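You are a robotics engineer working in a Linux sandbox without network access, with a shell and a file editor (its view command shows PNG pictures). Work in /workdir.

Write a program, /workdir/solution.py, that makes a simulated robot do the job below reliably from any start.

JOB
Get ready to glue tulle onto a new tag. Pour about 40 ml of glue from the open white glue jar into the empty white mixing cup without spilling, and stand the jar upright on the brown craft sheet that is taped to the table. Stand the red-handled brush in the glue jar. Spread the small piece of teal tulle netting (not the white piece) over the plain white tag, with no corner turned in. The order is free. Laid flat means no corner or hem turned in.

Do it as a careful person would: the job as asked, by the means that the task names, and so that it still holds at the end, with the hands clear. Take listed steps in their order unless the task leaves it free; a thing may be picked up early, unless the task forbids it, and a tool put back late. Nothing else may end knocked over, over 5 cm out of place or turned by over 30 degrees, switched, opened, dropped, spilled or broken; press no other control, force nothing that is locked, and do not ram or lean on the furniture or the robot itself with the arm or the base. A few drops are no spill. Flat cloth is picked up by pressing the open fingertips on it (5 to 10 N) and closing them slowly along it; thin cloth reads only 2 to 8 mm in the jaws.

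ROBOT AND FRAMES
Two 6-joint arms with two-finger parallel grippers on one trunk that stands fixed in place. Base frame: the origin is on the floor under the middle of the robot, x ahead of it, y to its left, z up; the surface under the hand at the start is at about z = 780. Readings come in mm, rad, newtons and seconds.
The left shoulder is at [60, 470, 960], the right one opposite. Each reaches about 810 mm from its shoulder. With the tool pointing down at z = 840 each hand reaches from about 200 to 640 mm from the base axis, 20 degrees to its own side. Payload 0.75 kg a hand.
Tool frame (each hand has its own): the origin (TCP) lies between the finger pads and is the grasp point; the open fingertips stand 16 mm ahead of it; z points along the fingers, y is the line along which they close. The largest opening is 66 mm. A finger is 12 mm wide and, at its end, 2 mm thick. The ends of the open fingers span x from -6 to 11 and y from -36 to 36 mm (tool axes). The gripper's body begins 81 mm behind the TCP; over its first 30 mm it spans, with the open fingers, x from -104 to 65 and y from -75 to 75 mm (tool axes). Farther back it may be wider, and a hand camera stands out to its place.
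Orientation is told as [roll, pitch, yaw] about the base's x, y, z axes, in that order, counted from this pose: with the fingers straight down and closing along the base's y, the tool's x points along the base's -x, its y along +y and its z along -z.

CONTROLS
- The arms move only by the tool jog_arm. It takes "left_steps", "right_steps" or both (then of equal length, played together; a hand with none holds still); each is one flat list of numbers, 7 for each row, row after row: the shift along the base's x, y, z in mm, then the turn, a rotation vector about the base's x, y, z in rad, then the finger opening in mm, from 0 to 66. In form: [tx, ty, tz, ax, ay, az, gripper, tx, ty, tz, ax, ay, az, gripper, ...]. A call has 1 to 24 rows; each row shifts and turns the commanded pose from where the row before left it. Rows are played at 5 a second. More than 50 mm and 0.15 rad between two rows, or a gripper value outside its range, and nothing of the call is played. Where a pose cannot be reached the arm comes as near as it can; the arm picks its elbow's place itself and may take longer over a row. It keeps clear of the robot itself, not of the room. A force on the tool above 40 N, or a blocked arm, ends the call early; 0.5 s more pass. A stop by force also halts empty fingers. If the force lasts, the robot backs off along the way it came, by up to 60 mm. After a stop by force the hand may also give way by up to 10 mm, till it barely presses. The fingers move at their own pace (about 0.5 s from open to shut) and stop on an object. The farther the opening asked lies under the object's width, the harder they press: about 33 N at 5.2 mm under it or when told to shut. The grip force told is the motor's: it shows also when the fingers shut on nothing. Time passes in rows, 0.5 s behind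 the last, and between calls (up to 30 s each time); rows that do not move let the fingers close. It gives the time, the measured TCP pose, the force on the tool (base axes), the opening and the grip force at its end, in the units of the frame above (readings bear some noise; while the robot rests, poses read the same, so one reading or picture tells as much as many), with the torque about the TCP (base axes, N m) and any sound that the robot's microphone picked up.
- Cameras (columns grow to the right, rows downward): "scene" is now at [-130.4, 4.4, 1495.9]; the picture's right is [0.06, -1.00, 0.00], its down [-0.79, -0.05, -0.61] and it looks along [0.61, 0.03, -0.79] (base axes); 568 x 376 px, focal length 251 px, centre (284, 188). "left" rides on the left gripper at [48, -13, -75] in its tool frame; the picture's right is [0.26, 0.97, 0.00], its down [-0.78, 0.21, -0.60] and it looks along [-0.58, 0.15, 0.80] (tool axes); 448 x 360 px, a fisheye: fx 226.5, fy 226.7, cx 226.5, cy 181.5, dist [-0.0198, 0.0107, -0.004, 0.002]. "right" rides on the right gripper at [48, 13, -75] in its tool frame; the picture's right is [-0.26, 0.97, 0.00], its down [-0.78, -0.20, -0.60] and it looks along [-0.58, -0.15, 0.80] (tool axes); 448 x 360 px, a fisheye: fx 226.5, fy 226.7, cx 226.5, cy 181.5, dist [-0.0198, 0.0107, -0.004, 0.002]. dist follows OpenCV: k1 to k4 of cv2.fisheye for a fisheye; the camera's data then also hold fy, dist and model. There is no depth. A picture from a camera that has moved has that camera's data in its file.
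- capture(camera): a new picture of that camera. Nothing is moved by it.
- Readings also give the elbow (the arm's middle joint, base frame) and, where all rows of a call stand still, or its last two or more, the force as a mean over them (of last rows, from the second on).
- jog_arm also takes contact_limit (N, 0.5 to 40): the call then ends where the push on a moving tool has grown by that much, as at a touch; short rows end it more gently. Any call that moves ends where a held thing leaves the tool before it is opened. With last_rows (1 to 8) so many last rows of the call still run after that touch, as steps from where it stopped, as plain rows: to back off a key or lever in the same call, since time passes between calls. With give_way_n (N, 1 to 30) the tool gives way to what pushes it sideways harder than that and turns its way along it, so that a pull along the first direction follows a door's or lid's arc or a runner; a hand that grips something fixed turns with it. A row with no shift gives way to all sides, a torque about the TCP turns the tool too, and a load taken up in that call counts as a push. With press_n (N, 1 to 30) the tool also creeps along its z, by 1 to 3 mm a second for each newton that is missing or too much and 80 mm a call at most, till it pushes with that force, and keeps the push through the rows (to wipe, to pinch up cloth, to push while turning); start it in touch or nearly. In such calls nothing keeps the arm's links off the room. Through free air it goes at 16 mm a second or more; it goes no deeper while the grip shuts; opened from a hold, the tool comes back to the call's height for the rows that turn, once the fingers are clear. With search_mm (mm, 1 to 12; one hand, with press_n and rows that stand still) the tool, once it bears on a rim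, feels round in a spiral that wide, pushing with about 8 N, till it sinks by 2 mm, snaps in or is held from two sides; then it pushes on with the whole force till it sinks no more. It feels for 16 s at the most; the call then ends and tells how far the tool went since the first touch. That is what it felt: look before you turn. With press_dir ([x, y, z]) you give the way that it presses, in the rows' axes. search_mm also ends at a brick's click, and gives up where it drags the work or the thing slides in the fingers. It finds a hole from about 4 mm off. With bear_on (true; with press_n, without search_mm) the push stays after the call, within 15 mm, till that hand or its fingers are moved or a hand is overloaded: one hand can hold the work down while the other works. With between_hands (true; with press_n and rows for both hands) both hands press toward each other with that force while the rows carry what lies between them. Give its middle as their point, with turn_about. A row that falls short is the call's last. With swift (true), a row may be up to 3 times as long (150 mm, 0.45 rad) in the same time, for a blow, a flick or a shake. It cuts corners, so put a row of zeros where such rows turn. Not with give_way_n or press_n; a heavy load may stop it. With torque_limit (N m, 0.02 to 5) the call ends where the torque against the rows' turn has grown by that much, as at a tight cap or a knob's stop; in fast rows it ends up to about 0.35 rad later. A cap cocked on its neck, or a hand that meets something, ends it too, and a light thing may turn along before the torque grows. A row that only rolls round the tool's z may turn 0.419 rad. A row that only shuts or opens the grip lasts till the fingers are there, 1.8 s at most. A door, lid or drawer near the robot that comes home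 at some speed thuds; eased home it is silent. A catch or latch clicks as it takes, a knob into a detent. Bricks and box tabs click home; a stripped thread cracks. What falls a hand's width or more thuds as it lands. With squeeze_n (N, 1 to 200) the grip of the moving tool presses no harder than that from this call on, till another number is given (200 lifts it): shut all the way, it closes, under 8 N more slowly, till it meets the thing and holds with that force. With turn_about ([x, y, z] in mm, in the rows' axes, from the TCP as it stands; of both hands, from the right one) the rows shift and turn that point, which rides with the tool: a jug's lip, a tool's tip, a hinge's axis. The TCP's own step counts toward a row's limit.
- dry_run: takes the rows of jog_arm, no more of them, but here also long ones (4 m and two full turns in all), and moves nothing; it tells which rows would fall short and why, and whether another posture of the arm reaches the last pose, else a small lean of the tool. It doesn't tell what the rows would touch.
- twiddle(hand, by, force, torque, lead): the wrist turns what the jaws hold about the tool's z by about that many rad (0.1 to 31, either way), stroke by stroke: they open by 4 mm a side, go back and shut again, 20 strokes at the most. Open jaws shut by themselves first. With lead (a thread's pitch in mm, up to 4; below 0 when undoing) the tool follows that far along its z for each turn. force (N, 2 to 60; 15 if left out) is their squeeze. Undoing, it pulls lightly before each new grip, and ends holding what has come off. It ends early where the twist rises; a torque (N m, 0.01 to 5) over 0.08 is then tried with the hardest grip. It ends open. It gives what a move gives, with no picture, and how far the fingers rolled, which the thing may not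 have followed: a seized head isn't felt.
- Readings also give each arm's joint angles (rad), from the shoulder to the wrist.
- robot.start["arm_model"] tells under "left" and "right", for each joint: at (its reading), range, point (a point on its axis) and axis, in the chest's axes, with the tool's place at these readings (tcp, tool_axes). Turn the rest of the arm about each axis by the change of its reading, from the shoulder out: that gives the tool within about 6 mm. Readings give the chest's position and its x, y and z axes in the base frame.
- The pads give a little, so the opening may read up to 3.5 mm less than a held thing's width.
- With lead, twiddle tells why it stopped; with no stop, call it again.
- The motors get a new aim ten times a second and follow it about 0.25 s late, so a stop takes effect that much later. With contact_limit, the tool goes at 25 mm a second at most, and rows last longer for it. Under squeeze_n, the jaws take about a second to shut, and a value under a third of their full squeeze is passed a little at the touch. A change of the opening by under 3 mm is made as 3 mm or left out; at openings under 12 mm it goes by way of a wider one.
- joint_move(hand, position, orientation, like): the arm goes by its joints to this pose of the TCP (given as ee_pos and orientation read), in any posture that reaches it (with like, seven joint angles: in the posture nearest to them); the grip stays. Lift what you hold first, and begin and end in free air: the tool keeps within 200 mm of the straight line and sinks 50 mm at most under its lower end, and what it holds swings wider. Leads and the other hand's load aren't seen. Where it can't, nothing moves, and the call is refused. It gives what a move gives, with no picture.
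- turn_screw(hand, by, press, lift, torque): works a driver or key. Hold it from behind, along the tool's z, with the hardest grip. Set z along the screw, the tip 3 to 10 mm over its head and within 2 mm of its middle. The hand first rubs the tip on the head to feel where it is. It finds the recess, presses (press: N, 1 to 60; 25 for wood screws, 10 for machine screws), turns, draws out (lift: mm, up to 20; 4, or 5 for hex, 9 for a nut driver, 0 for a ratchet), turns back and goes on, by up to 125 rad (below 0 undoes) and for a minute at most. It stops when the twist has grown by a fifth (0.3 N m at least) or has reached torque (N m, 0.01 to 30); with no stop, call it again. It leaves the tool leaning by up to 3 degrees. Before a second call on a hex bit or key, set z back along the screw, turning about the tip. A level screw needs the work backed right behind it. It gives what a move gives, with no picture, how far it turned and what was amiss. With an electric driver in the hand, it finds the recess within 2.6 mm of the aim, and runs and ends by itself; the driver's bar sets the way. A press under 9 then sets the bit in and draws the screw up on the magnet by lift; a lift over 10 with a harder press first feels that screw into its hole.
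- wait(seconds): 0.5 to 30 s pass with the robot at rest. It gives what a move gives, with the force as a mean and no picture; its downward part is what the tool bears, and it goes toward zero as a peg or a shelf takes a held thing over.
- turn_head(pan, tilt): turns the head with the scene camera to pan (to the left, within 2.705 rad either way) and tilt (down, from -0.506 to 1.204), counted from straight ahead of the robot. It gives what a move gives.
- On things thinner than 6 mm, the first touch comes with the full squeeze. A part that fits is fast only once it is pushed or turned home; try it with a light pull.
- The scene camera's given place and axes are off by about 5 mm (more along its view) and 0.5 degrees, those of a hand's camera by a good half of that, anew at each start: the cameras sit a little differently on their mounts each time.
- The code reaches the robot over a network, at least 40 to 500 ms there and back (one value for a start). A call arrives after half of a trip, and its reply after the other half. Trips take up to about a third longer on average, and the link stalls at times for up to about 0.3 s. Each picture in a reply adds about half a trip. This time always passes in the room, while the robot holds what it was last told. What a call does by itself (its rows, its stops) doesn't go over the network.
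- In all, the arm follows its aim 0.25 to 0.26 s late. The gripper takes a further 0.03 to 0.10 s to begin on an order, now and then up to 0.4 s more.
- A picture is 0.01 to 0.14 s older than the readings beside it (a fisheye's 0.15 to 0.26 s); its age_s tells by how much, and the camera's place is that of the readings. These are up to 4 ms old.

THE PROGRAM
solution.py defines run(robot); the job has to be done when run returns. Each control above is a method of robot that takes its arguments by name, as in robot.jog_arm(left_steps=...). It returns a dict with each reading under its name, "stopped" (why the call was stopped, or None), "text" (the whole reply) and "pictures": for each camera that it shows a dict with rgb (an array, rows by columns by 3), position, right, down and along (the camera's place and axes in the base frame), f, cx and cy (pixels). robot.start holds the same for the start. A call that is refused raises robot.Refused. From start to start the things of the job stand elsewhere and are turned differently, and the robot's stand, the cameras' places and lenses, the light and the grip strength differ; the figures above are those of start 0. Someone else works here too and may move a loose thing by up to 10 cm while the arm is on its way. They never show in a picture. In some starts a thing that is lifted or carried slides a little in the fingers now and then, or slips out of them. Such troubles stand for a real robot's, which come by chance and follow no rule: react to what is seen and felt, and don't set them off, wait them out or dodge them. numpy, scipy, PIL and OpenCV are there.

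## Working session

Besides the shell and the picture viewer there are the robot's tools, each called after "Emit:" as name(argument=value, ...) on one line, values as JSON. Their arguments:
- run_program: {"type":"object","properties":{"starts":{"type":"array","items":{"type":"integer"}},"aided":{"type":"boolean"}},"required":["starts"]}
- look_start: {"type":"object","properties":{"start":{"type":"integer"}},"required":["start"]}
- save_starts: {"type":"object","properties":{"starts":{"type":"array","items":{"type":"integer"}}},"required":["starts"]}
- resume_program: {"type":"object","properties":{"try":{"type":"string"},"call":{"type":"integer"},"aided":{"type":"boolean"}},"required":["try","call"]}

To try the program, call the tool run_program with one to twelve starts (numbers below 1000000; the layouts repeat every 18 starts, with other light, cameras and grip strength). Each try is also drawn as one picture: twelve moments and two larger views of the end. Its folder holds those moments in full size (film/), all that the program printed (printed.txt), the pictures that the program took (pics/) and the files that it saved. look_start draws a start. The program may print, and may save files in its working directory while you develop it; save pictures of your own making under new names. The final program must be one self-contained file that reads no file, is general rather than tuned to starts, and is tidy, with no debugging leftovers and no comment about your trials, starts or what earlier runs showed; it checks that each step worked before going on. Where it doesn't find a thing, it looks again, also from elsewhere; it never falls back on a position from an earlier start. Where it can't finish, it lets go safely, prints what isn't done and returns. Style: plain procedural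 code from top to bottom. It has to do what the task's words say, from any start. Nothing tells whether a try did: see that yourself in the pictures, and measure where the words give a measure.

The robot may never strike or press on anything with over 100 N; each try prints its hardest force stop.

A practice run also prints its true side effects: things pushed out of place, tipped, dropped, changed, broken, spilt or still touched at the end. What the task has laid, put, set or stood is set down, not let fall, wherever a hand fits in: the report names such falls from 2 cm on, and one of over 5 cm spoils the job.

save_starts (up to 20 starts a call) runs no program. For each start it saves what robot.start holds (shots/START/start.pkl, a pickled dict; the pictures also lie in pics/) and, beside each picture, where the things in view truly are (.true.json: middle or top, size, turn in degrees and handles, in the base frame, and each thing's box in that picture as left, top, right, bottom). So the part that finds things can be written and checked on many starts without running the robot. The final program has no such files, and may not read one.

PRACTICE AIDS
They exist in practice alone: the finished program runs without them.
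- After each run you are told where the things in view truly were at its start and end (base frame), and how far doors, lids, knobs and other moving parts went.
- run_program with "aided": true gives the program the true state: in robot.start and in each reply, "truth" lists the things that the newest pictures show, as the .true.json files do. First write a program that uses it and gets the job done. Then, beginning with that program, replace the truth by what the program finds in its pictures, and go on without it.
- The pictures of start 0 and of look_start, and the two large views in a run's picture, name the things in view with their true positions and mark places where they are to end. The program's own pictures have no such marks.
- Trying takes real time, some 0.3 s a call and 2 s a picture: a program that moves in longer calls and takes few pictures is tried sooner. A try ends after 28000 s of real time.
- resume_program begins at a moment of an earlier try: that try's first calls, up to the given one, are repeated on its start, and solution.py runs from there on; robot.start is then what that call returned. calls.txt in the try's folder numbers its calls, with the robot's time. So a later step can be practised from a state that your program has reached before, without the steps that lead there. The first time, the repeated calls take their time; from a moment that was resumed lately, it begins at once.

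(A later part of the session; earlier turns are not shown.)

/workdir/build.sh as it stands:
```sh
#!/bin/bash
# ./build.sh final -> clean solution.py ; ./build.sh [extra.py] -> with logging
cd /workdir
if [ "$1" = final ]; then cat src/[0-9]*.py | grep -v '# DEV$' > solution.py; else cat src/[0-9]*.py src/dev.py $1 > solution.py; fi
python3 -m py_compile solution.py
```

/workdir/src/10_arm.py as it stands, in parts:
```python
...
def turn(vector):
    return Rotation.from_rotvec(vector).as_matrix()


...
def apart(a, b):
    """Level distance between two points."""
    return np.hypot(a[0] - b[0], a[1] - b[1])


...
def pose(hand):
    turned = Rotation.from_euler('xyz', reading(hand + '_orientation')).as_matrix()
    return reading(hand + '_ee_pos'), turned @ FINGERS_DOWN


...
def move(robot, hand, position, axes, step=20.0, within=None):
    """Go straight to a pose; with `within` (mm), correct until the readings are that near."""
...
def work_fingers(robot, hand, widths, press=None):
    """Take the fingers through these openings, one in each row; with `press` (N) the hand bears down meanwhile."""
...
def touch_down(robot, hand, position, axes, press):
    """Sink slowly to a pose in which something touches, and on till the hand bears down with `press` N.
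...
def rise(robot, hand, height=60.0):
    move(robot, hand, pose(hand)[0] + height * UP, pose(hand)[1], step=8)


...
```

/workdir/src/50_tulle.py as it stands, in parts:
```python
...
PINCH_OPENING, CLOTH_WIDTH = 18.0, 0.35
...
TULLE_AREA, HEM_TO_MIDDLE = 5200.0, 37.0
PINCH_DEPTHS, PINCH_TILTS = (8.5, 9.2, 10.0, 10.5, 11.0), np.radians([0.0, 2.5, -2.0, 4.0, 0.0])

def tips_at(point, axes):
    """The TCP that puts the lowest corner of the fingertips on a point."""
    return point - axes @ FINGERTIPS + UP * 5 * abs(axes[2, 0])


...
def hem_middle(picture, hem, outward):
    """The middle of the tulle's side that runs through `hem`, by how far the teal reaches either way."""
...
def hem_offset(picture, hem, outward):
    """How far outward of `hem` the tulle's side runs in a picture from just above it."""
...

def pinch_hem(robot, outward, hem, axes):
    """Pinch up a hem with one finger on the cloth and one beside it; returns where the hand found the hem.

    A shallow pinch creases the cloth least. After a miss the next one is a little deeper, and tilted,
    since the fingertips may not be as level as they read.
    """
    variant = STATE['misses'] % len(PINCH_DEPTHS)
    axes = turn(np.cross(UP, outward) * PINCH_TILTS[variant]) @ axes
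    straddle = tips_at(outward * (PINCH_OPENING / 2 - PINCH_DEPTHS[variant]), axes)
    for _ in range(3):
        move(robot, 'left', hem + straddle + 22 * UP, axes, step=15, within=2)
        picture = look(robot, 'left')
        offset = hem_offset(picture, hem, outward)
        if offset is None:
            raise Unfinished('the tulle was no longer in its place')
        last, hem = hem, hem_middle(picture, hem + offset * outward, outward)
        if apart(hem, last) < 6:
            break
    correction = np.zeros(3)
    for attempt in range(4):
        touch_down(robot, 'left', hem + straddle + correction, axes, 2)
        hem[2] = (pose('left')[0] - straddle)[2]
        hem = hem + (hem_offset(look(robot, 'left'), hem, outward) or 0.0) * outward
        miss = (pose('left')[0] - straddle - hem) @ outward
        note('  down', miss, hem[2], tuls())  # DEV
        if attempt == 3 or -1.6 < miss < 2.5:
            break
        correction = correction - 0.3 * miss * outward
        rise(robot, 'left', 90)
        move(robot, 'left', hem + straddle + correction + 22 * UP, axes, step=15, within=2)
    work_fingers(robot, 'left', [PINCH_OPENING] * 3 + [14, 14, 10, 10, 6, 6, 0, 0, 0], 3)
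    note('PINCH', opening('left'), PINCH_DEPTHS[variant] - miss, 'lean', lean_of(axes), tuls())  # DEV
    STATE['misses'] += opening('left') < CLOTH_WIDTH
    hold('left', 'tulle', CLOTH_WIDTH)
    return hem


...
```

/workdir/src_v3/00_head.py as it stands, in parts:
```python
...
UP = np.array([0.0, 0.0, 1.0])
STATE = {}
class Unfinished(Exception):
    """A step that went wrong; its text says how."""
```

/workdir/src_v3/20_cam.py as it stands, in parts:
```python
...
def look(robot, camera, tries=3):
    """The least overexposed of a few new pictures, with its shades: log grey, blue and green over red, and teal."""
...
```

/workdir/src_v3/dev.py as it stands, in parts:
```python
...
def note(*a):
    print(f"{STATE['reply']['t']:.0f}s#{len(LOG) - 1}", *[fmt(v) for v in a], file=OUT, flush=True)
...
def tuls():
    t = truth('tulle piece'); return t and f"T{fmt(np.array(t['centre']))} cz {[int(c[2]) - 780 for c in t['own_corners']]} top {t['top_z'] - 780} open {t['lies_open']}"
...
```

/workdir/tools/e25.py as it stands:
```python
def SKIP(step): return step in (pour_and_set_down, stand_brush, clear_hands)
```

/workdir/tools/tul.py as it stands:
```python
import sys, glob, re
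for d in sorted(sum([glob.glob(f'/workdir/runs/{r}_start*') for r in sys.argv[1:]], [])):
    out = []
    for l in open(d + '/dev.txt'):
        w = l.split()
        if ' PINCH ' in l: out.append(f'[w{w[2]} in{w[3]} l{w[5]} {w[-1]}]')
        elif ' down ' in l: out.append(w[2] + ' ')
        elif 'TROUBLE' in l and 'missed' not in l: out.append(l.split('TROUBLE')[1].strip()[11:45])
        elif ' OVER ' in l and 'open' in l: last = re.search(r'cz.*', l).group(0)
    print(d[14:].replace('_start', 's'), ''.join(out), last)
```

```bash
cd /workdir; python3 - <<'E'
import glob,re,numpy as np
v=lambda s:np.array([float(x) for x in re.search(r'\[(.*?)\]',s).group(1).split()])
for d in sorted(glob.glob('runs/039_start*')):
    L=open(d+'/dev.txt').read().splitlines(); out=[]
    for i,l in enumerate(L):
        if ' down ' in l and 'sunk' in L[i-3]:
            s,p=v(L[i-3]),v(L[i-2]); out.append(f"{s[0]:.0f},{s[1]:.0f},{s[2]:.0f}>{p[0]:.0f},{p[1]:.0f},{p[2]:.0f} h{float(L[i-1].split()[3]):.1f}|{float(l.split()[2]):.1f} ")
    print(d[5:].replace('_start','s'),' '.join(out[:6]))
E
```

```text
039s1025 1,-1,2>1,-1,2 h0.8|-1.7  1,-3,3>1,-4,0 h6.2|-10.2  1,-2,3>2,-3,1 h-1.8|2.4  1,-0,3>1,-0,3 h0.8|-1.3 
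039s2018 3,-1,3>5,-4,-3 h0.2|-5.0  2,-3,3>3,-5,-0 h1.8|-5.6  2,0,4>4,-3,0 h-4.2|3.3  -1,-0,1>1,-1,0 h6.2|-5.1 
039s2019 -2,2,-0>-2,2,-0 h-0.8|2.7  0,-0,0>0,-1,0 h1.2|-2.7  0,-0,1>1,-1,-0 h0.8|-2.1  0,-1,0>2,-4,-0 h-1.2|-2.5 
039s2024 2,-3,3>4,-6,-1 h-2.2|-4.0  -0,-1,1>3,-4,-0 h-3.2|-0.2 
039s2025 1,1,2>3,-2,1 h-4.8|1.9 
039s2029 -1,-0,-1>-1,-0,-1 h1.2|-1.4 
039s2030 3,-4,10>7,-8,-0 h-2.8|-6.3  -1,0,1>0,-1,0 h3.2|-2.1  1,-0,0>2,-2,-0 h-2.2|2.6  -1,-1,0>1,-4,0 h-2.8|0.9  3,-3,6>4,-4,-0 h0.8|-4.4  -1,-0,0>1,-3,-0 h-4.2|2.5 
039s2032 -1,2,-1>-1,2,-1 h-0.8|3.2  -1,1,0>-1,1,0 h4.2|-4.4  1,-2,2>3,-4,-0 h0.2|-3.6  0,-0,0>0,-0,0 h0.8|0.4 
039s2033 1,-2,3>1,-2,3 h-0.2|-1.6 
039s31340 1,-1,2>4,-4,-2 h-0.2|-4.7  -0,-1,0>0,-1,0 h3.2|-2.8  1,-1,1>4,-3,0 h-4.2|2.6  0,-0,0>1,-1,0 h-1.2|1.7 
```

```bash
cd /workdir; python3 - <<'E'
p='src/50_tulle.py'
s=open(p).read()
old=s[s.index("def pinch_hem"):s.index("    work_fingers(robot, 'left', [PINCH_OPENING] * 3")]
new='''def pinch_hem(robot, outward, hem, axes):
    """Pinch up a hem with one finger on the cloth and one beside it; returns where the hand found the hem.

    A shallow pinch in the hem's middle creases the cloth least, so the fingers are set down anew until they stand so.
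    After a miss the next pinch is a little deeper, and tilted, since the fingertips may not be as level as they read.
    """
    variant = STATE['misses'] % len(PINCH_DEPTHS)
    axes = turn(np.cross(UP, outward) * PINCH_TILTS[variant]) @ axes
    straddle = tips_at(outward * (PINCH_OPENING / 2 - PINCH_DEPTHS[variant]), axes)
    correction = np.zeros(3)
    for leeway in np.arange(1.0, 3.6, 0.25):
        move(robot, 'left', hem + straddle + correction + 22 * UP, axes, step=15, within=2)
        picture = look(robot, 'left')
        offset = hem_offset(picture, hem, outward)
        if offset is None:
            raise Unfinished('the tulle was no longer in its place')
        aimed, hem = hem, hem_middle(picture, hem + offset * outward, outward)
        if apart(hem, aimed) > 5 * leeway:
            continue
        touch_down(robot, 'left', hem + straddle + correction, axes, 2)
        hem[2] = (pose('left')[0] - straddle)[2]
        hem = hem + (hem_offset(look(robot, 'left'), hem, outward) or 0.0) * outward
        miss = (pose('left')[0] - straddle - hem) @ outward
        note('  down', miss, hem[2], tuls())  # DEV
        if -leeway < miss < leeway + 0.5:
            break
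        correction = correction - 0.4 * miss * outward
        rise(robot, 'left', 90)
    else:
        raise Unfinished("the fingers couldn't be set on the tulle's hem")
'''
s=s.replace(old,new).replace("(8.5, 9.2, 10.0, 10.5, 11.0)","(7.2, 7.6, 8.2, 9.0, 10.0)")
open(p,'w').write(s)
E
./build.sh tools/e25.py
```

```text
(no output)
```

Emit:
run_program(starts=[2018,2019,2024,2029,2030,2032,2033,1025,81205,103419], aided=true)

```text
start 2018: the program ran to its end; ended at 147 s after 87 calls; force stops 0; side effects: none; picture: runs/040_start2018/film.png
truly, at the start (base frame, mm): glue jar middle [502.0, 291.0, 822.0], turned -167.0 degrees; mixing cup middle [491.0, 174.0, 805.0], turned 109.0 degrees; craft sheet top [740.0, 70.0, 780.0], turned -90.0 degrees; glue brush middle [338.0, -55.0, 785.0], turned -90.0 degrees; tulle piece middle [490.0, -51.0, 783.0], its own corners [[450.0, -20.0, 780.0], [461.0, -92.0, 781.0], [530.0, -84.0, 781.0], [518.0, -9.0, 782.0]], 99% lying open; white chipboard tag top [451.0, 74.0, 781.0], turned -76.0 degrees; white chipboard tag middle [451.0, 74.0, 781.0], turned -76.0 degrees; tulle piece middle [688.0, 291.0, 783.0], its own corners [[625.0, 336.0, 781.0], [628.0, 239.0, 781.0], [750.0, 238.0, 781.0], [747.0, 345.0, 782.0]], 92% lying open
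truly, at the end (base frame, mm): glue jar middle [502.0, 291.0, 822.0], turned -167.0 degrees; mixing cup middle [491.0, 174.0, 805.0], turned 109.0 degrees; glue brush middle [338.0, -55.0, 785.0], turned -90.0 degrees; tulle piece middle [453.0, 72.0, 784.0], its own corners [[406.0, 90.0, 782.0], [435.0, 26.0, 782.0], [500.0, 50.0, 782.0], [468.0, 121.0, 787.0]], 100% lying open; white chipboard tag top [451.0, 74.0, 781.0], turned -76.0 degrees; white chipboard tag middle [451.0, 74.0, 781.0], turned -76.0 degrees; decorated tag middle [735.0, 49.0, 792.0], turned -87.0 degrees; tulle piece middle [688.0, 291.0, 783.0], its own corners [[625.0, 336.0, 781.0], [628.0, 239.0, 781.0], [750.0, 238.0, 781.0], [747.0, 345.0, 782.0]], 92% lying open; paper towel middle [689.0, -199.0, 782.0], its own corners [[661.0, -116.0, 782.0], [611.0, -238.0, 781.0], [718.0, -282.0, 780.0], [768.0, -160.0, 781.0]], 100% lying open; glue jar lid middle [827.0, -75.0, 787.0], turned -90.0 degrees; brown chipboard tag middle [650.0, 430.0, 781.0], turned -87.0 degrees; heat tool middle [647.0, -479.0, 805.0], turned -65.0 degrees

start 2019: the program ran to its end; ended at 107 s after 58 calls; force stops 0; side effects: none; picture: runs/040_start2019/film.png
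truly, at the start (base frame, mm): glue jar middle [483.0, 422.0, 822.0], turned -56.0 degrees; mixing cup middle [300.0, 343.0, 805.0], turned -153.0 degrees; craft sheet top [690.0, -30.0, 780.0], turned -90.0 degrees; glue brush middle [288.0, -155.0, 785.0], turned -90.0 degrees; tulle piece middle [440.0, -151.0, 783.0], its own corners [[400.0, -120.0, 780.0], [411.0, -192.0, 781.0], [480.0, -184.0, 781.0], [468.0, -109.0, 782.0]], 99% lying open; white chipboard tag top [353.0, 182.0, 781.0], turned 12.0 degrees; white chipboard tag middle [353.0, 182.0, 781.0], turned 12.0 degrees; brown chipboard tag middle [600.0, 330.0, 781.0], turned -87.0 degrees; grey chipboard tag middle [600.0, 530.0, 781.0], turned -88.0 degrees; tulle piece middle [638.0, 191.0, 783.0], its own corners [[575.0, 236.0, 781.0], [578.0, 138.0, 781.0], [700.0, 138.0, 781.0], [697.0, 245.0, 782.0]], 92% lying open; thanks stamp middle [740.0, 425.0, 793.0], turned -93.0 degrees; dream stamp middle [750.0, 335.0, 793.0], turned -84.0 degrees; embosser lever middle [668.0, 720.0, 862.0], turned to -28.0 degrees (shut -28.0, open 0.0)
truly, at the end (base frame, mm): glue jar middle [483.0, 422.0, 822.0], turned -56.0 degrees; mixing cup middle [300.0, 343.0, 805.0], turned -153.0 degrees; craft sheet top [690.0, -30.0, 780.0], turned -90.0 degrees; glue brush middle [288.0, -155.0, 785.0], turned -90.0 degrees; tulle piece middle [353.0, 182.0, 784.0], its own corners [[311.0, 209.0, 782.0], [327.0, 140.0, 782.0], [395.0, 152.0, 783.0], [378.0, 226.0, 786.0]], 99% lying open; white chipboard tag top [353.0, 182.0, 781.0], turned 12.0 degrees; white chipboard tag middle [353.0, 182.0, 781.0], turned 12.0 degrees; tulle piece middle [638.0, 191.0, 783.0], its own corners [[575.0, 236.0, 781.0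], [578.0, 138.0, 781.0], [700.0, 138.0, 781.0], [697.0, 245.0, 782.0]], 92% lying open; brown chipboard tag middle [600.0, 330.0, 781.0], turned -87.0 degrees; decorated tag middle [685.0, -51.0, 792.0], turned -87.0 degrees; heat tool middle [597.0, -579.0, 805.0], turned -65.0 degrees; dream stamp middle [750.0, 335.0, 793.0], turned -84.0 degrees; grey chipboard tag middle [600.0, 530.0, 781.0], turned -88.0 degrees
truly, parts that move: embosser lever turns from -28 (shut) to 0 (open) degrees: -28 at the start, -28 to -28 on the way, -28 at the end

start 2024: the program ran to its end; ended at 115 s after 55 calls; force stops 0; side effects: none; picture: runs/040_start2024/film.png
truly, at the start (base frame, mm): glue jar middle [487.0, 345.0, 822.0], turned 70.0 degrees; mixing cup middle [320.0, 322.0, 805.0], turned -117.0 degrees; craft sheet top [740.0, 120.0, 780.0], turned -90.0 degrees; glue brush middle [338.0, -5.0, 785.0], turned -90.0 degrees; tulle piece middle [490.0, -1.0, 783.0], its own corners [[450.0, 30.0, 780.0], [461.0, -42.0, 781.0], [530.0, -34.0, 781.0], [518.0, 41.0, 782.0]], 99% lying open; white chipboard tag top [419.0, 120.0, 781.0], turned -44.0 degrees; heat tool middle [647.0, -429.0, 805.0], turned -65.0 degrees; white chipboard tag middle [419.0, 120.0, 781.0], turned -44.0 degrees; brown chipboard tag middle [650.0, 480.0, 781.0], turned -87.0 degrees; tulle piece middle [688.0, 341.0, 783.0], its own corners [[625.0, 386.0, 781.0], [628.0, 289.0, 781.0], [750.0, 288.0, 781.0], [747.0, 395.0, 782.0]], 92% lying open; sponge middle [765.0, -430.0, 796.0]
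truly, at the end (base frame, mm): glue jar middle [487.0, 345.0, 822.0], turned 70.0 degrees; mixing cup middle [320.0, 322.0, 805.0], turned -117.0 degrees; glue brush middle [338.0, -5.0, 785.0], turned -90.0 degrees; tulle piece middle [428.0, 110.0, 785.0], its own corners [[379.0, 105.0, 795.0], [434.0, 60.0, 780.0], [479.0, 113.0, 780.0], [419.0, 159.0, 783.0]], 96% lying open; white chipboard tag top [419.0, 120.0, 781.0], turned -44.0 degrees; white chipboard tag middle [419.0, 120.0, 781.0], turned -44.0 degrees; decorated tag middle [735.0, 99.0, 792.0], turned -87.0 degrees; tulle piece middle [688.0, 341.0, 783.0], its own corners [[625.0, 386.0, 781.0], [628.0, 289.0, 781.0], [750.0, 288.0, 781.0], [747.0, 395.0, 782.0]], 92% lying open; paper towel middle [689.0, -149.0, 782.0], its own corners [[661.0, -66.0, 782.0], [611.0, -188.0, 781.0], [718.0, -232.0, 780.0], [768.0, -110.0, 781.0]], 100% lying open; brown chipboard tag middle [650.0, 480.0, 781.0], turned -87.0 degrees; heat tool middle [647.0, -429.0, 805.0], turned -65.0 degrees; glue jar lid middle [827.0, -25.0, 787.0], turned -90.0 degrees

start 2029: the program ran to its end; ended at 80 s after 61 calls; force stops 0; side effects: none; picture: runs/040_start2029/film.png
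truly, at the start (base frame, mm): glue jar middle [421.0, 244.0, 822.0], turned -7.0 degrees; mixing cup middle [284.0, 288.0, 805.0], turned 35.0 degrees; craft sheet top [690.0, 70.0, 780.0], turned -90.0 degrees; glue brush middle [288.0, -55.0, 785.0], turned -90.0 degrees; tulle piece middle [440.0, -51.0, 783.0], its own corners [[400.0, -20.0, 780.0], [411.0, -92.0, 781.0], [480.0, -84.0, 781.0], [468.0, -9.0, 782.0]], 99% lying open; white chipboard tag top [343.0, 151.0, 781.0], turned 95.0 degrees; heat tool switch middle [602.0, -490.0, 834.0], slid to 0.0 (shut 0.0, open 10.0); heat tool middle [597.0, -479.0, 805.0], turned -65.0 degrees; white chipboard tag middle [343.0, 151.0, 781.0], turned 95.0 degrees; sponge middle [715.0, -480.0, 796.0]; paper towel middle [639.0, -199.0, 782.0], its own corners [[611.0, -116.0, 782.0], [561.0, -238.0, 781.0], [668.0, -282.0, 780.0], [718.0, -160.0, 781.0]], 100% lying open
truly, at the end (base frame, mm): glue jar middle [421.0, 244.0, 822.0], turned -7.0 degrees; mixing cup middle [284.0, 288.0, 805.0], turned 35.0 degrees; craft sheet top [690.0, 70.0, 780.0], turned -90.0 degrees; glue brush middle [288.0, -55.0, 785.0], turned -90.0 degrees; tulle piece middle [338.0, 147.0, 785.0], its own corners [[292.0, 169.0, 785.0], [316.0, 103.0, 782.0], [383.0, 122.0, 782.0], [356.0, 194.0, 786.0]], 98% lying open; white chipboard tag top [343.0, 151.0, 781.0], turned 95.0 degrees; white chipboard tag middle [343.0, 151.0, 781.0], turned 95.0 degrees; tulle piece middle [638.0, 291.0, 783.0], its own corners [[575.0, 336.0, 781.0], [578.0, 239.0, 781.0], [700.0, 238.0, 781.0], [697.0, 345.0, 782.0]], 92% lying open; decorated tag middle [685.0, 49.0, 792.0], turned -87.0 degrees; brown chipboard tag middle [600.0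, 430.0, 781.0], turned -87.0 degrees; heat tool middle [597.0, -479.0, 805.0], turned -65.0 degrees
truly, parts that move: heat tool switch slides from 0 (shut) to 10 (open) mm: 0 at the start, 0 to 0 on the way, 0 at the end

start 2030: the program ran to its end; ended at 166 s after 102 calls; force stops 0; side effects: none; picture: runs/040_start2030/film.png
truly, at the start (base frame, mm): glue jar middle [463.0, 307.0, 822.0], turned -150.0 degrees; mixing cup middle [425.0, 441.0, 805.0], turned 167.0 degrees; craft sheet top [690.0, 70.0, 780.0], turned -90.0 degrees; glue brush middle [288.0, -55.0, 785.0], turned -90.0 degrees; tulle piece middle [440.0, -51.0, 783.0], its own corners [[400.0, -20.0, 780.0], [411.0, -92.0, 781.0], [480.0, -84.0, 781.0], [468.0, -9.0, 782.0]], 99% lying open; white chipboard tag top [330.0, 206.0, 781.0], turned 110.0 degrees; heat tool switch middle [602.0, -490.0, 834.0], slid to 0.0 (shut 0.0, open 10.0); heat tool middle [597.0, -479.0, 805.0], turned -65.0 degrees; white chipboard tag middle [330.0, 206.0, 781.0], turned 110.0 degrees; sponge middle [715.0, -480.0, 796.0]; brown chipboard tag middle [600.0, 430.0, 781.0], turned -87.0 degrees; paper towel middle [639.0, -199.0, 782.0], its own corners [[611.0, -116.0, 782.0], [561.0, -238.0, 781.0], [668.0, -282.0, 780.0], [718.0, -160.0, 781.0]], 100% lying open
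truly, at the end (base frame, mm): glue jar middle [463.0, 307.0, 822.0], turned -150.0 degrees; mixing cup middle [425.0, 441.0, 805.0], turned 167.0 degrees; craft sheet top [690.0, 70.0, 780.0], turned -90.0 degrees; glue brush middle [288.0, -55.0, 785.0], turned -90.0 degrees; tulle piece middle [329.0, 201.0, 784.0], its own corners [[282.0, 220.0, 784.0], [309.0, 156.0, 781.0], [375.0, 178.0, 783.0], [346.0, 249.0, 786.0]], 99% lying open; white chipboard tag top [330.0, 206.0, 781.0], turned 110.0 degrees; white chipboard tag middle [330.0, 206.0, 781.0], turned 110.0 degrees; tulle piece middle [638.0, 291.0, 783.0], its own corners [[575.0, 336.0, 781.0], [578.0, 239.0, 781.0], [700.0, 238.0, 781.0], [697.0, 345.0, 782.0]], 92% lying open; brown chipboard tag middle [600.0, 430.0, 781.0], turned -87.0 degrees; decorated tag middle [685.0, 49.0, 792.0], turned -87.0 degrees; heat tool middle [597.0, -479.0, 805.0], turned -65.0 degrees
truly, parts that move: heat tool switch slides from 0 (shut) to 10 (open) mm: 0 at the start, 0 to 0 on the way, 0 at the end

start 2032: the program ran to its end; ended at 156 s after 95 calls; force stops 0; side effects: none; picture: runs/040_start2032/film.png
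truly, at the start (base frame, mm): glue jar middle [463.0, 259.0, 822.0], turned 131.0 degrees; mixing cup middle [352.0, 231.0, 805.0], turned -17.0 degrees; craft sheet top [690.0, 120.0, 780.0], turned -90.0 degrees; glue brush middle [288.0, -5.0, 785.0], turned -90.0 degrees; tulle piece middle [440.0, -1.0, 783.0], its own corners [[400.0, 30.0, 780.0], [411.0, -42.0, 781.0], [480.0, -34.0, 781.0], [468.0, 41.0, 782.0]], 99% lying open; white chipboard tag top [342.0, 116.0, 781.0], turned -80.0 degrees; heat tool switch middle [602.0, -440.0, 834.0], slid to 0.0 (shut 0.0, open 10.0); heat tool middle [597.0, -429.0, 805.0], turned -65.0 degrees; sponge middle [715.0, -430.0, 796.0]; white chipboard tag middle [342.0, 116.0, 781.0], turned -80.0 degrees; brown chipboard tag middle [600.0, 480.0, 781.0], turned -87.0 degrees
truly, at the end (base frame, mm): glue jar middle [463.0, 259.0, 822.0], turned 131.0 degrees; mixing cup middle [352.0, 231.0, 805.0], turned -17.0 degrees; glue brush middle [288.0, -5.0, 785.0], turned -90.0 degrees; tulle piece middle [347.0, 111.0, 784.0], its own corners [[298.0, 126.0, 783.0], [332.0, 64.0, 781.0], [395.0, 93.0, 783.0], [358.0, 161.0, 787.0]], 100% lying open; white chipboard tag top [342.0, 116.0, 781.0], turned -80.0 degrees; white chipboard tag middle [342.0, 116.0, 781.0], turned -80.0 degrees; decorated tag middle [685.0, 99.0, 792.0], turned -87.0 degrees; tulle piece middle [638.0, 341.0, 783.0], its own corners [[575.0, 386.0, 781.0], [578.0, 289.0, 781.0], [700.0, 288.0, 781.0], [697.0, 395.0, 782.0]], 92% lying open; heat tool middle [597.0, -429.0, 805.0], turned -65.0 degrees; paper towel middle [639.0, -149.0, 782.0], its own corners [[611.0, -66.0, 782.0], [561.0, -188.0, 781.0], [668.0, -232.0, 780.0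], [718.0, -110.0, 781.0]], 100% lying open; brown chipboard tag middle [600.0, 480.0, 781.0], turned -87.0 degrees
truly, parts that move: heat tool switch slides from 0 (shut) to 10 (open) mm: 0 at the start, 0 to 0 on the way, 0 at the end

start 2033: the program ran to its end; ended at 80 s after 48 calls; force stops 0; side effects: none; picture: runs/040_start2033/film.png
truly, at the start (base frame, mm): glue jar middle [511.0, 201.0, 822.0], turned -153.0 degrees; mixing cup middle [330.0, 199.0, 805.0], turned 33.0 degrees; craft sheet top [740.0, 70.0, 780.0], turned -90.0 degrees; glue brush middle [338.0, -55.0, 785.0], turned -90.0 degrees; tulle piece middle [490.0, -51.0, 783.0], its own corners [[450.0, -20.0, 780.0], [461.0, -92.0, 781.0], [530.0, -84.0, 781.0], [518.0, -9.0, 782.0]], 99% lying open; white chipboard tag top [488.0, 69.0, 781.0], turned -179.0 degrees; white chipboard tag middle [488.0, 69.0, 781.0], turned -179.0 degrees
truly, at the end (base frame, mm): glue jar middle [511.0, 201.0, 822.0], turned -153.0 degrees; mixing cup middle [330.0, 199.0, 805.0], turned 33.0 degrees; craft sheet top [740.0, 70.0, 780.0], turned -90.0 degrees; glue brush middle [338.0, -55.0, 785.0], turned -90.0 degrees; tulle piece middle [486.0, 67.0, 784.0], its own corners [[449.0, 102.0, 783.0], [452.0, 31.0, 782.0], [522.0, 30.0, 783.0], [518.0, 107.0, 786.0]], 99% lying open; white chipboard tag top [488.0, 69.0, 781.0], turned -179.0 degrees; white chipboard tag middle [488.0, 69.0, 781.0], turned -179.0 degrees; decorated tag middle [735.0, 49.0, 792.0], turned -87.0 degrees; tulle piece middle [688.0, 291.0, 783.0], its own corners [[625.0, 336.0, 781.0], [628.0, 238.0, 781.0], [750.0, 238.0, 781.0], [747.0, 345.0, 782.0]], 92% lying open; paper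 towel middle [689.0, -199.0, 782.0], its own corners [[661.0, -116.0, 782.0], [611.0, -238.0, 781.0], [717.0, -282.0, 780.0], [768.0, -160.0, 781.0]], 100% lying open; glue jar lid middle [827.0, -75.0, 787.0], turned -90.0 degrees; brown chipboard tag middle [650.0, 430.0, 781.0], turned -87.0 degrees; heat tool middle [647.0, -479.0, 805.0], turned -65.0 degrees

start 1025: the program ran to its end; ended at 318 s after 225 calls; force stops 4, the hardest at 40 N; side effects: none; picture: runs/040_start1025/film.png
truly, at the start (base frame, mm): glue jar middle [511.0, 201.0, 822.0], turned -153.0 degrees; mixing cup middle [330.0, 199.0, 805.0], turned 33.0 degrees; craft sheet top [740.0, 70.0, 780.0], turned -90.0 degrees; glue brush middle [338.0, -55.0, 785.0], turned -90.0 degrees; tulle piece middle [490.0, -51.0, 783.0], its own corners [[450.0, -20.0, 780.0], [461.0, -92.0, 781.0], [530.0, -84.0, 781.0], [518.0, -9.0, 782.0]], 99% lying open; white chipboard tag top [488.0, 69.0, 781.0], turned -179.0 degrees; white chipboard tag middle [488.0, 69.0, 781.0], turned -179.0 degrees
truly, at the end (base frame, mm): glue jar middle [511.0, 201.0, 822.0], turned -153.0 degrees; mixing cup middle [330.0, 199.0, 805.0], turned 33.0 degrees; craft sheet top [740.0, 70.0, 780.0], turned -90.0 degrees; glue brush middle [338.0, -55.0, 785.0], turned -90.0 degrees; tulle piece middle [494.0, 67.0, 785.0], its own corners [[459.0, 103.0, 792.0], [458.0, 32.0, 782.0], [528.0, 28.0, 782.0], [527.0, 105.0, 786.0]], 98% lying open; white chipboard tag top [498.0, 63.0, 781.0], turned 177.0 degrees; white chipboard tag middle [498.0, 63.0, 781.0], turned 177.0 degrees; decorated tag middle [735.0, 49.0, 792.0], turned -87.0 degrees; tulle piece middle [688.0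, 291.0, 783.0], its own corners [[625.0, 336.0, 781.0], [628.0, 238.0, 781.0], [750.0, 238.0, 781.0], [747.0, 345.0, 782.0]], 92% lying open; paper towel middle [689.0, -199.0, 782.0], its own corners [[661.0, -116.0, 782.0], [611.0, -238.0, 781.0], [717.0, -282.0, 780.0], [768.0, -160.0, 781.0]], 100% lying open; glue jar lid middle [827.0, -75.0, 787.0], turned -90.0 degrees; brown chipboard tag middle [650.0, 430.0, 781.0], turned -87.0 degrees; heat tool middle [647.0, -479.0, 805.0], turned -65.0 degrees
truly, parts that move: heat tool switch slides from 0 (shut) to 10 (open) mm: 0 at the start, 0 to 0 on the way, 0 at the end

start 81205: the program ran to its end; ended at 68 s after 40 calls; force stops 0; side effects: none; picture: runs/040_start81205/film.png
truly, at the start (base frame, mm): glue jar middle [437.0, 342.0, 822.0], turned 111.0 degrees; mixing cup middle [314.0, 261.0, 805.0], turned -131.0 degrees; craft sheet top [690.0, 70.0, 780.0], turned -90.0 degrees; glue brush middle [288.0, -55.0, 785.0], turned -90.0 degrees; tulle piece middle [440.0, -51.0, 783.0], its own corners [[400.0, -20.0, 780.0], [411.0, -92.0, 781.0], [480.0, -84.0, 781.0], [468.0, -9.0, 782.0]], 99% lying open; white chipboard tag top [464.0, 196.0, 782.0], turned -22.0 degrees; heat tool switch middle [602.0, -490.0, 834.0], slid to 0.0 (shut 0.0, open 10.0); heat tool middle [597.0, -479.0, 805.0], turned -65.0 degrees; white chipboard tag middle [464.0, 196.0, 781.0], turned -22.0 degrees; brown chipboard tag middle [600.0, 430.0, 781.0], turned -87.0 degrees; sponge middle [715.0, -480.0, 796.0]; tulle piece middle [638.0, 291.0, 783.0], its own corners [[575.0, 336.0, 781.0], [578.0, 239.0, 781.0], [700.0, 238.0, 781.0], [697.0, 345.0, 782.0]], 92% lying open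; paper towel middle [639.0, -199.0, 782.0], its own corners [[611.0, -116.0, 782.0], [561.0, -238.0, 781.0], [668.0, -282.0, 780.0], [718.0, -160.0, 781.0]], 100% lying open; grey chipboard tag middle [600.0, 630.0, 781.0], turned -88.0 degrees
truly, at the end (base frame, mm): glue jar middle [437.0, 342.0, 822.0], turned 111.0 degrees; mixing cup middle [314.0, 261.0, 805.0], turned -131.0 degrees; craft sheet top [690.0, 70.0, 780.0], turned -90.0 degrees; glue brush middle [288.0, -55.0, 785.0], turned -90.0 degrees; tulle piece middle [460.0, 191.0, 785.0], its own corners [[428.0, 231.0, 784.0], [421.0, 159.0, 782.0], [490.0, 149.0, 783.0], [495.0, 226.0, 789.0]], 100% lying open; white chipboard tag top [464.0, 196.0, 782.0], turned -22.0 degrees; white chipboard tag middle [464.0, 196.0, 781.0], turned -22.0 degrees; tulle piece middle [638.0, 291.0, 783.0], its own corners [[575.0, 336.0, 781.0], [578.0, 239.0, 781.0], [700.0, 238.0, 781.0], [697.0, 345.0, 782.0]], 92% lying open; decorated tag middle [685.0, 49.0, 792.0], turned -87.0 degrees; brown chipboard tag middle [600.0, 430.0, 781.0], turned -87.0 degrees; dream stamp middle [750.0, 435.0, 793.0], turned -84.0 degrees; heat tool middle [597.0, -479.0, 805.0], turned -65.0 degrees; glue jar lid middle [777.0, -75.0, 787.0], turned -90.0 degrees; thanks stamp middle [740.0, 525.0, 793.0], turned -93.0 degrees; paper towel middle [639.0, -199.0, 782.0], its own corners [[611.0, -116.0, 782.0], [561.0, -238.0, 781.0], [668.0, -282.0, 780.0], [718.0, -160.0, 781.0]], 100% lying open
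truly, parts that move: heat tool switch slides from 0 (shut) to 10 (open) mm: 0 at the start, 0 to 0 on the way, 0 at the end

start 103419: the program ran to its end; ended at 128 s after 69 calls; force stops 0; side effects: none; picture: runs/040_start103419/film.png
truly, at the start (base frame, mm): glue jar middle [499.0, 396.0, 822.0], turned -91.0 degrees; mixing cup middle [348.0, 353.0, 805.0], turned -27.0 degrees; craft sheet top [740.0, 70.0, 780.0], turned -90.0 degrees; glue brush middle [338.0, -55.0, 785.0], turned -90.0 degrees; tulle piece middle [490.0, -51.0, 783.0], its own corners [[450.0, -20.0, 780.0], [461.0, -92.0, 781.0], [530.0, -84.0, 781.0], [518.0, -9.0, 782.0]], 99% lying open; white chipboard tag top [455.0, 140.0, 781.0], turned -141.0 degrees; white chipboard tag middle [455.0, 140.0, 781.0], turned -141.0 degrees
truly, at the end (base frame, mm): glue jar middle [499.0, 396.0, 822.0], turned -91.0 degrees; mixing cup middle [348.0, 353.0, 805.0], turned -27.0 degrees; craft sheet top [740.0, 70.0, 780.0], turned -90.0 degrees; glue brush middle [338.0, -55.0, 785.0], turned -90.0 degrees; tulle piece middle [467.0, 131.0, 785.0], its own corners [[418.0, 137.0, 785.0], [461.0, 81.0, 782.0], [517.0, 122.0, 782.0], [470.0, 180.0, 793.0]], 99% lying open; white chipboard tag top [455.0, 140.0, 781.0], turned -141.0 degrees; white chipboard tag middle [455.0, 140.0, 781.0], turned -141.0 degrees; tulle piece middle [688.0, 291.0, 783.0], its own corners [[625.0, 336.0, 781.0], [628.0, 238.0, 781.0], [750.0, 238.0, 781.0], [747.0, 345.0, 782.0]], 92% lying open; decorated tag middle [735.0, 49.0, 792.0], turned -87.0 degrees; brown chipboard tag middle [650.0, 430.0, 781.0], turned -87.0 degrees; paper towel middle [689.0, -199.0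, 782.0], its own corners [[661.0, -116.0, 782.0], [611.0, -238.0, 781.0], [717.0, -282.0, 780.0], [768.0, -160.0, 781.0]], 100% lying open; glue jar lid middle [827.0, -75.0, 787.0], turned -90.0 degrees; heat tool middle [647.0, -479.0, 805.0], turned -65.0 degrees
```

```bash
cd /workdir && cat build.sh && ls src && wc -l src/* && python3 tools/tul.py 040
```

```text
#!/bin/bash
# ./build.sh final -> clean solution.py ; ./build.sh [extra.py] -> with logging
cd /workdir
if [ "$1" = final ]; then cat src/[0-9]*.py | grep -v '# DEV$' > solution.py; else cat src/[0-9]*.py src/dev.py $1 > solution.py; fi
python3 -m py_compile solution.py
00_head.py
10_arm.py
20_cam.py
30_rings.py
35_flat.py
40_search.py
50_tulle.py
60_jar.py
70_brush.py
90_run.py
dev.py
   21 src/00_head.py
  271 src/10_arm.py
  121 src/20_cam.py
  174 src/30_rings.py
  140 src/35_flat.py
   76 src/40_search.py
  261 src/50_tulle.py
  158 src/60_jar.py
  179 src/70_brush.py
   44 src/90_run.py
   56 src/dev.py
 1501 total
040s1025 -3.1 10.2 -1.16 [w0.00 in8.4 l34.0 0.99]-0.51 [w0.00 in8.1 l34.1 0.99]5.0 1.05 [w0.00 in7.1 l30.1 1.0]8.0 -1.76 -0.04 [w0.00 in9.0 l34.2 0.99]-1.85 13.4 -6.4 -0.29 [w1.50 in10.3 l28.0 0.83] cz [12, 2, 2, 6] top 15.0 open 0.98 off[-3.8 -4.2]
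040s103419 -2.50 1.10 [w1.40 in6.1 l2.00 0.93] cz [5, 2, 2, 13] top 13.0 open 0.99 off[14.5 3.7]
040s2018 -3.0 3.00 2.62 -0.06 [w0.60 in7.3 l18.0 0.96] cz [2, 2, 2, 7] top 11.0 open 1.0 off[1.46 -2.42]
040s2019 -0.68 [w1.20 in7.9 l4.0 0.96] cz [2, 2, 3, 6] top 12.0 open 0.99 off[0.00 0.00]
040s2024 1.60 1.90 -0.67 [w1.30 in7.9 l12.0 0.91] cz [15, 0, 0, 3] top 18.0 open 0.96 off[-0.94 -13.4]
040s2029 -0.79 [w1.00 in8.0 l14.0 0.96] cz [5, 2, 2, 6] top 12.0 open 0.98 off[5.3 3.5]
040s2030 -2.40 0.48 [w0.00 in6.7 l4.0 0.99]-0.27 [w0.90 in7.9 l4.7 0.97] cz [4, 1, 3, 6] top 11.0 open 0.99 off[2.65 4.4]
040s2032 2.46 -6.6 3.5 -3.2 3.6 2.74 [w1.20 in4.5 l0.00 0.97] cz [3, 1, 3, 7] top 11.0 open 1.0 off[4.1 -5.8]
040s2033 2.28 0.61 [w0.90 in6.6 l36.0 0.98] cz [3, 2, 3, 6] top 11.0 open 0.99 off[1.96 -2.03]
040s81205 -0.78 [w0.90 in8.0 l16.0 0.91] cz [4, 2, 3, 9] top 11.0 open 1.0 off[-6.1 1.84]
```

```bash
cd /workdir && grep -E "STOPPED|TROUBLE|down|PINCH" runs/040_start1025/dev.txt | cut -c1-220 | head -80; cat runs/040_start1025/printed.txt | head -30
```

```text
45s#11   down -3.1 783.5 T[490.0 -51.0 782.0] cz [0, 1, 1, 4] top 10.0 open 1.0
62s#14   down 10.2 784.9 T[486.0 -45.0 783.0] cz [0, 1, 1, 3] top 10.0 open 0.99
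80s#17   down -1.16 784.7 T[487.0 -47.0 783.0] cz [0, 1, 1, 4] top 10.0 open 1.0
84s#17 PINCH 0.00 8.4 lean 34.0 T[487.0 -48.0 783.0] cz [1, 1, 1, 3] top 10.0 open 0.99
84s#17 TROUBLE Unfinished('the fingers missed the tulle')
92s#17 STOPPED left stopped in row 15 (left hand): the force on the tool passed its limit at 40 N (the readings are from after the stop); the commanded pose is now the measured one 66.0
114s#23   down -0.51 784.9 T[487.0 -48.0 783.0] cz [0, 1, 1, 3] top 10.0 open 0.99
117s#23 PINCH 0.00 8.1 lean 34.1 T[488.0 -49.0 783.0] cz [1, 0, 1, 4] top 9.0 open 0.99
117s#23 TROUBLE Unfinished('the fingers missed the tulle')
142s#28   down 5.0 784.1 T[489.0 -51.0 783.0] cz [1, 1, 1, 3] top 9.0 open 0.97
151s#28 STOPPED left stopped in row 1 (left hand): the force on the tool passed its limit at 40 N (the readings are from after the stop); the commanded pose is now the measured one 17.6
153s#29 STOPPED left stopped in row 4 (left hand): the force on the tool passed its limit at 40 N (the readings are from after the stop); the commanded pose is now the measured one 17.6
155s#29 STOPPED left stopped in row 3 (left hand): the force on the tool passed its limit at 40 N (the readings are from after the stop); the commanded pose is now the measured one 17.6
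159s#30   down 1.05 783.8 T[492.0 -57.0 782.0] cz [0, 1, 1, 4] top 10.0 open 1.0
163s#30 PINCH 0.00 7.1 lean 30.1 T[492.0 -57.0 783.0] cz [1, 1, 1, 3] top 9.0 open 1.0
163s#30 TROUBLE Unfinished('the fingers missed the tulle')
188s#36   down 8.0 784.0 T[492.0 -58.0 783.0] cz [1, 1, 1, 3] top 10.0 open 1.0
204s#39   down -1.76 782.9 T[492.0 -58.0 782.0] cz [0, 1, 1, 4] top 10.0 open 1.0
218s#41   down -0.04 783.3 T[491.0 -57.0 783.0] cz [1, 1, 1, 3] top 10.0 open 1.0
222s#41 PINCH 0.00 9.0 lean 34.2 T[491.0 -56.0 783.0] cz [0, 1, 1, 3] top 9.0 open 0.99
222s#41 TROUBLE Unfinished('the fingers missed the tulle')
246s#46   down -1.85 781.1 T[484.0 -59.0 782.0] cz [0, 1, 1, 6] top 10.0 open 1.0
263s#49   down 13.4 782.7 T[483.0 -55.0 783.0] cz [0, 1, 1, 3] top 9.0 open 1.0
278s#52   down -6.4 781.6 T[484.0 -55.0 783.0] cz [0, 1, 1, 6] top 11.0 open 1.0
292s#54   down -0.29 781.5 T[483.0 -55.0 782.0] cz [0, 1, 1, 4] top 10.0 open 1.0
300s#54 PINCH 1.50 10.3 lean 28.0 T[486.0 -48.0 786.0] cz [8, 0, 2, 10] top 23.0 open 0.83
```

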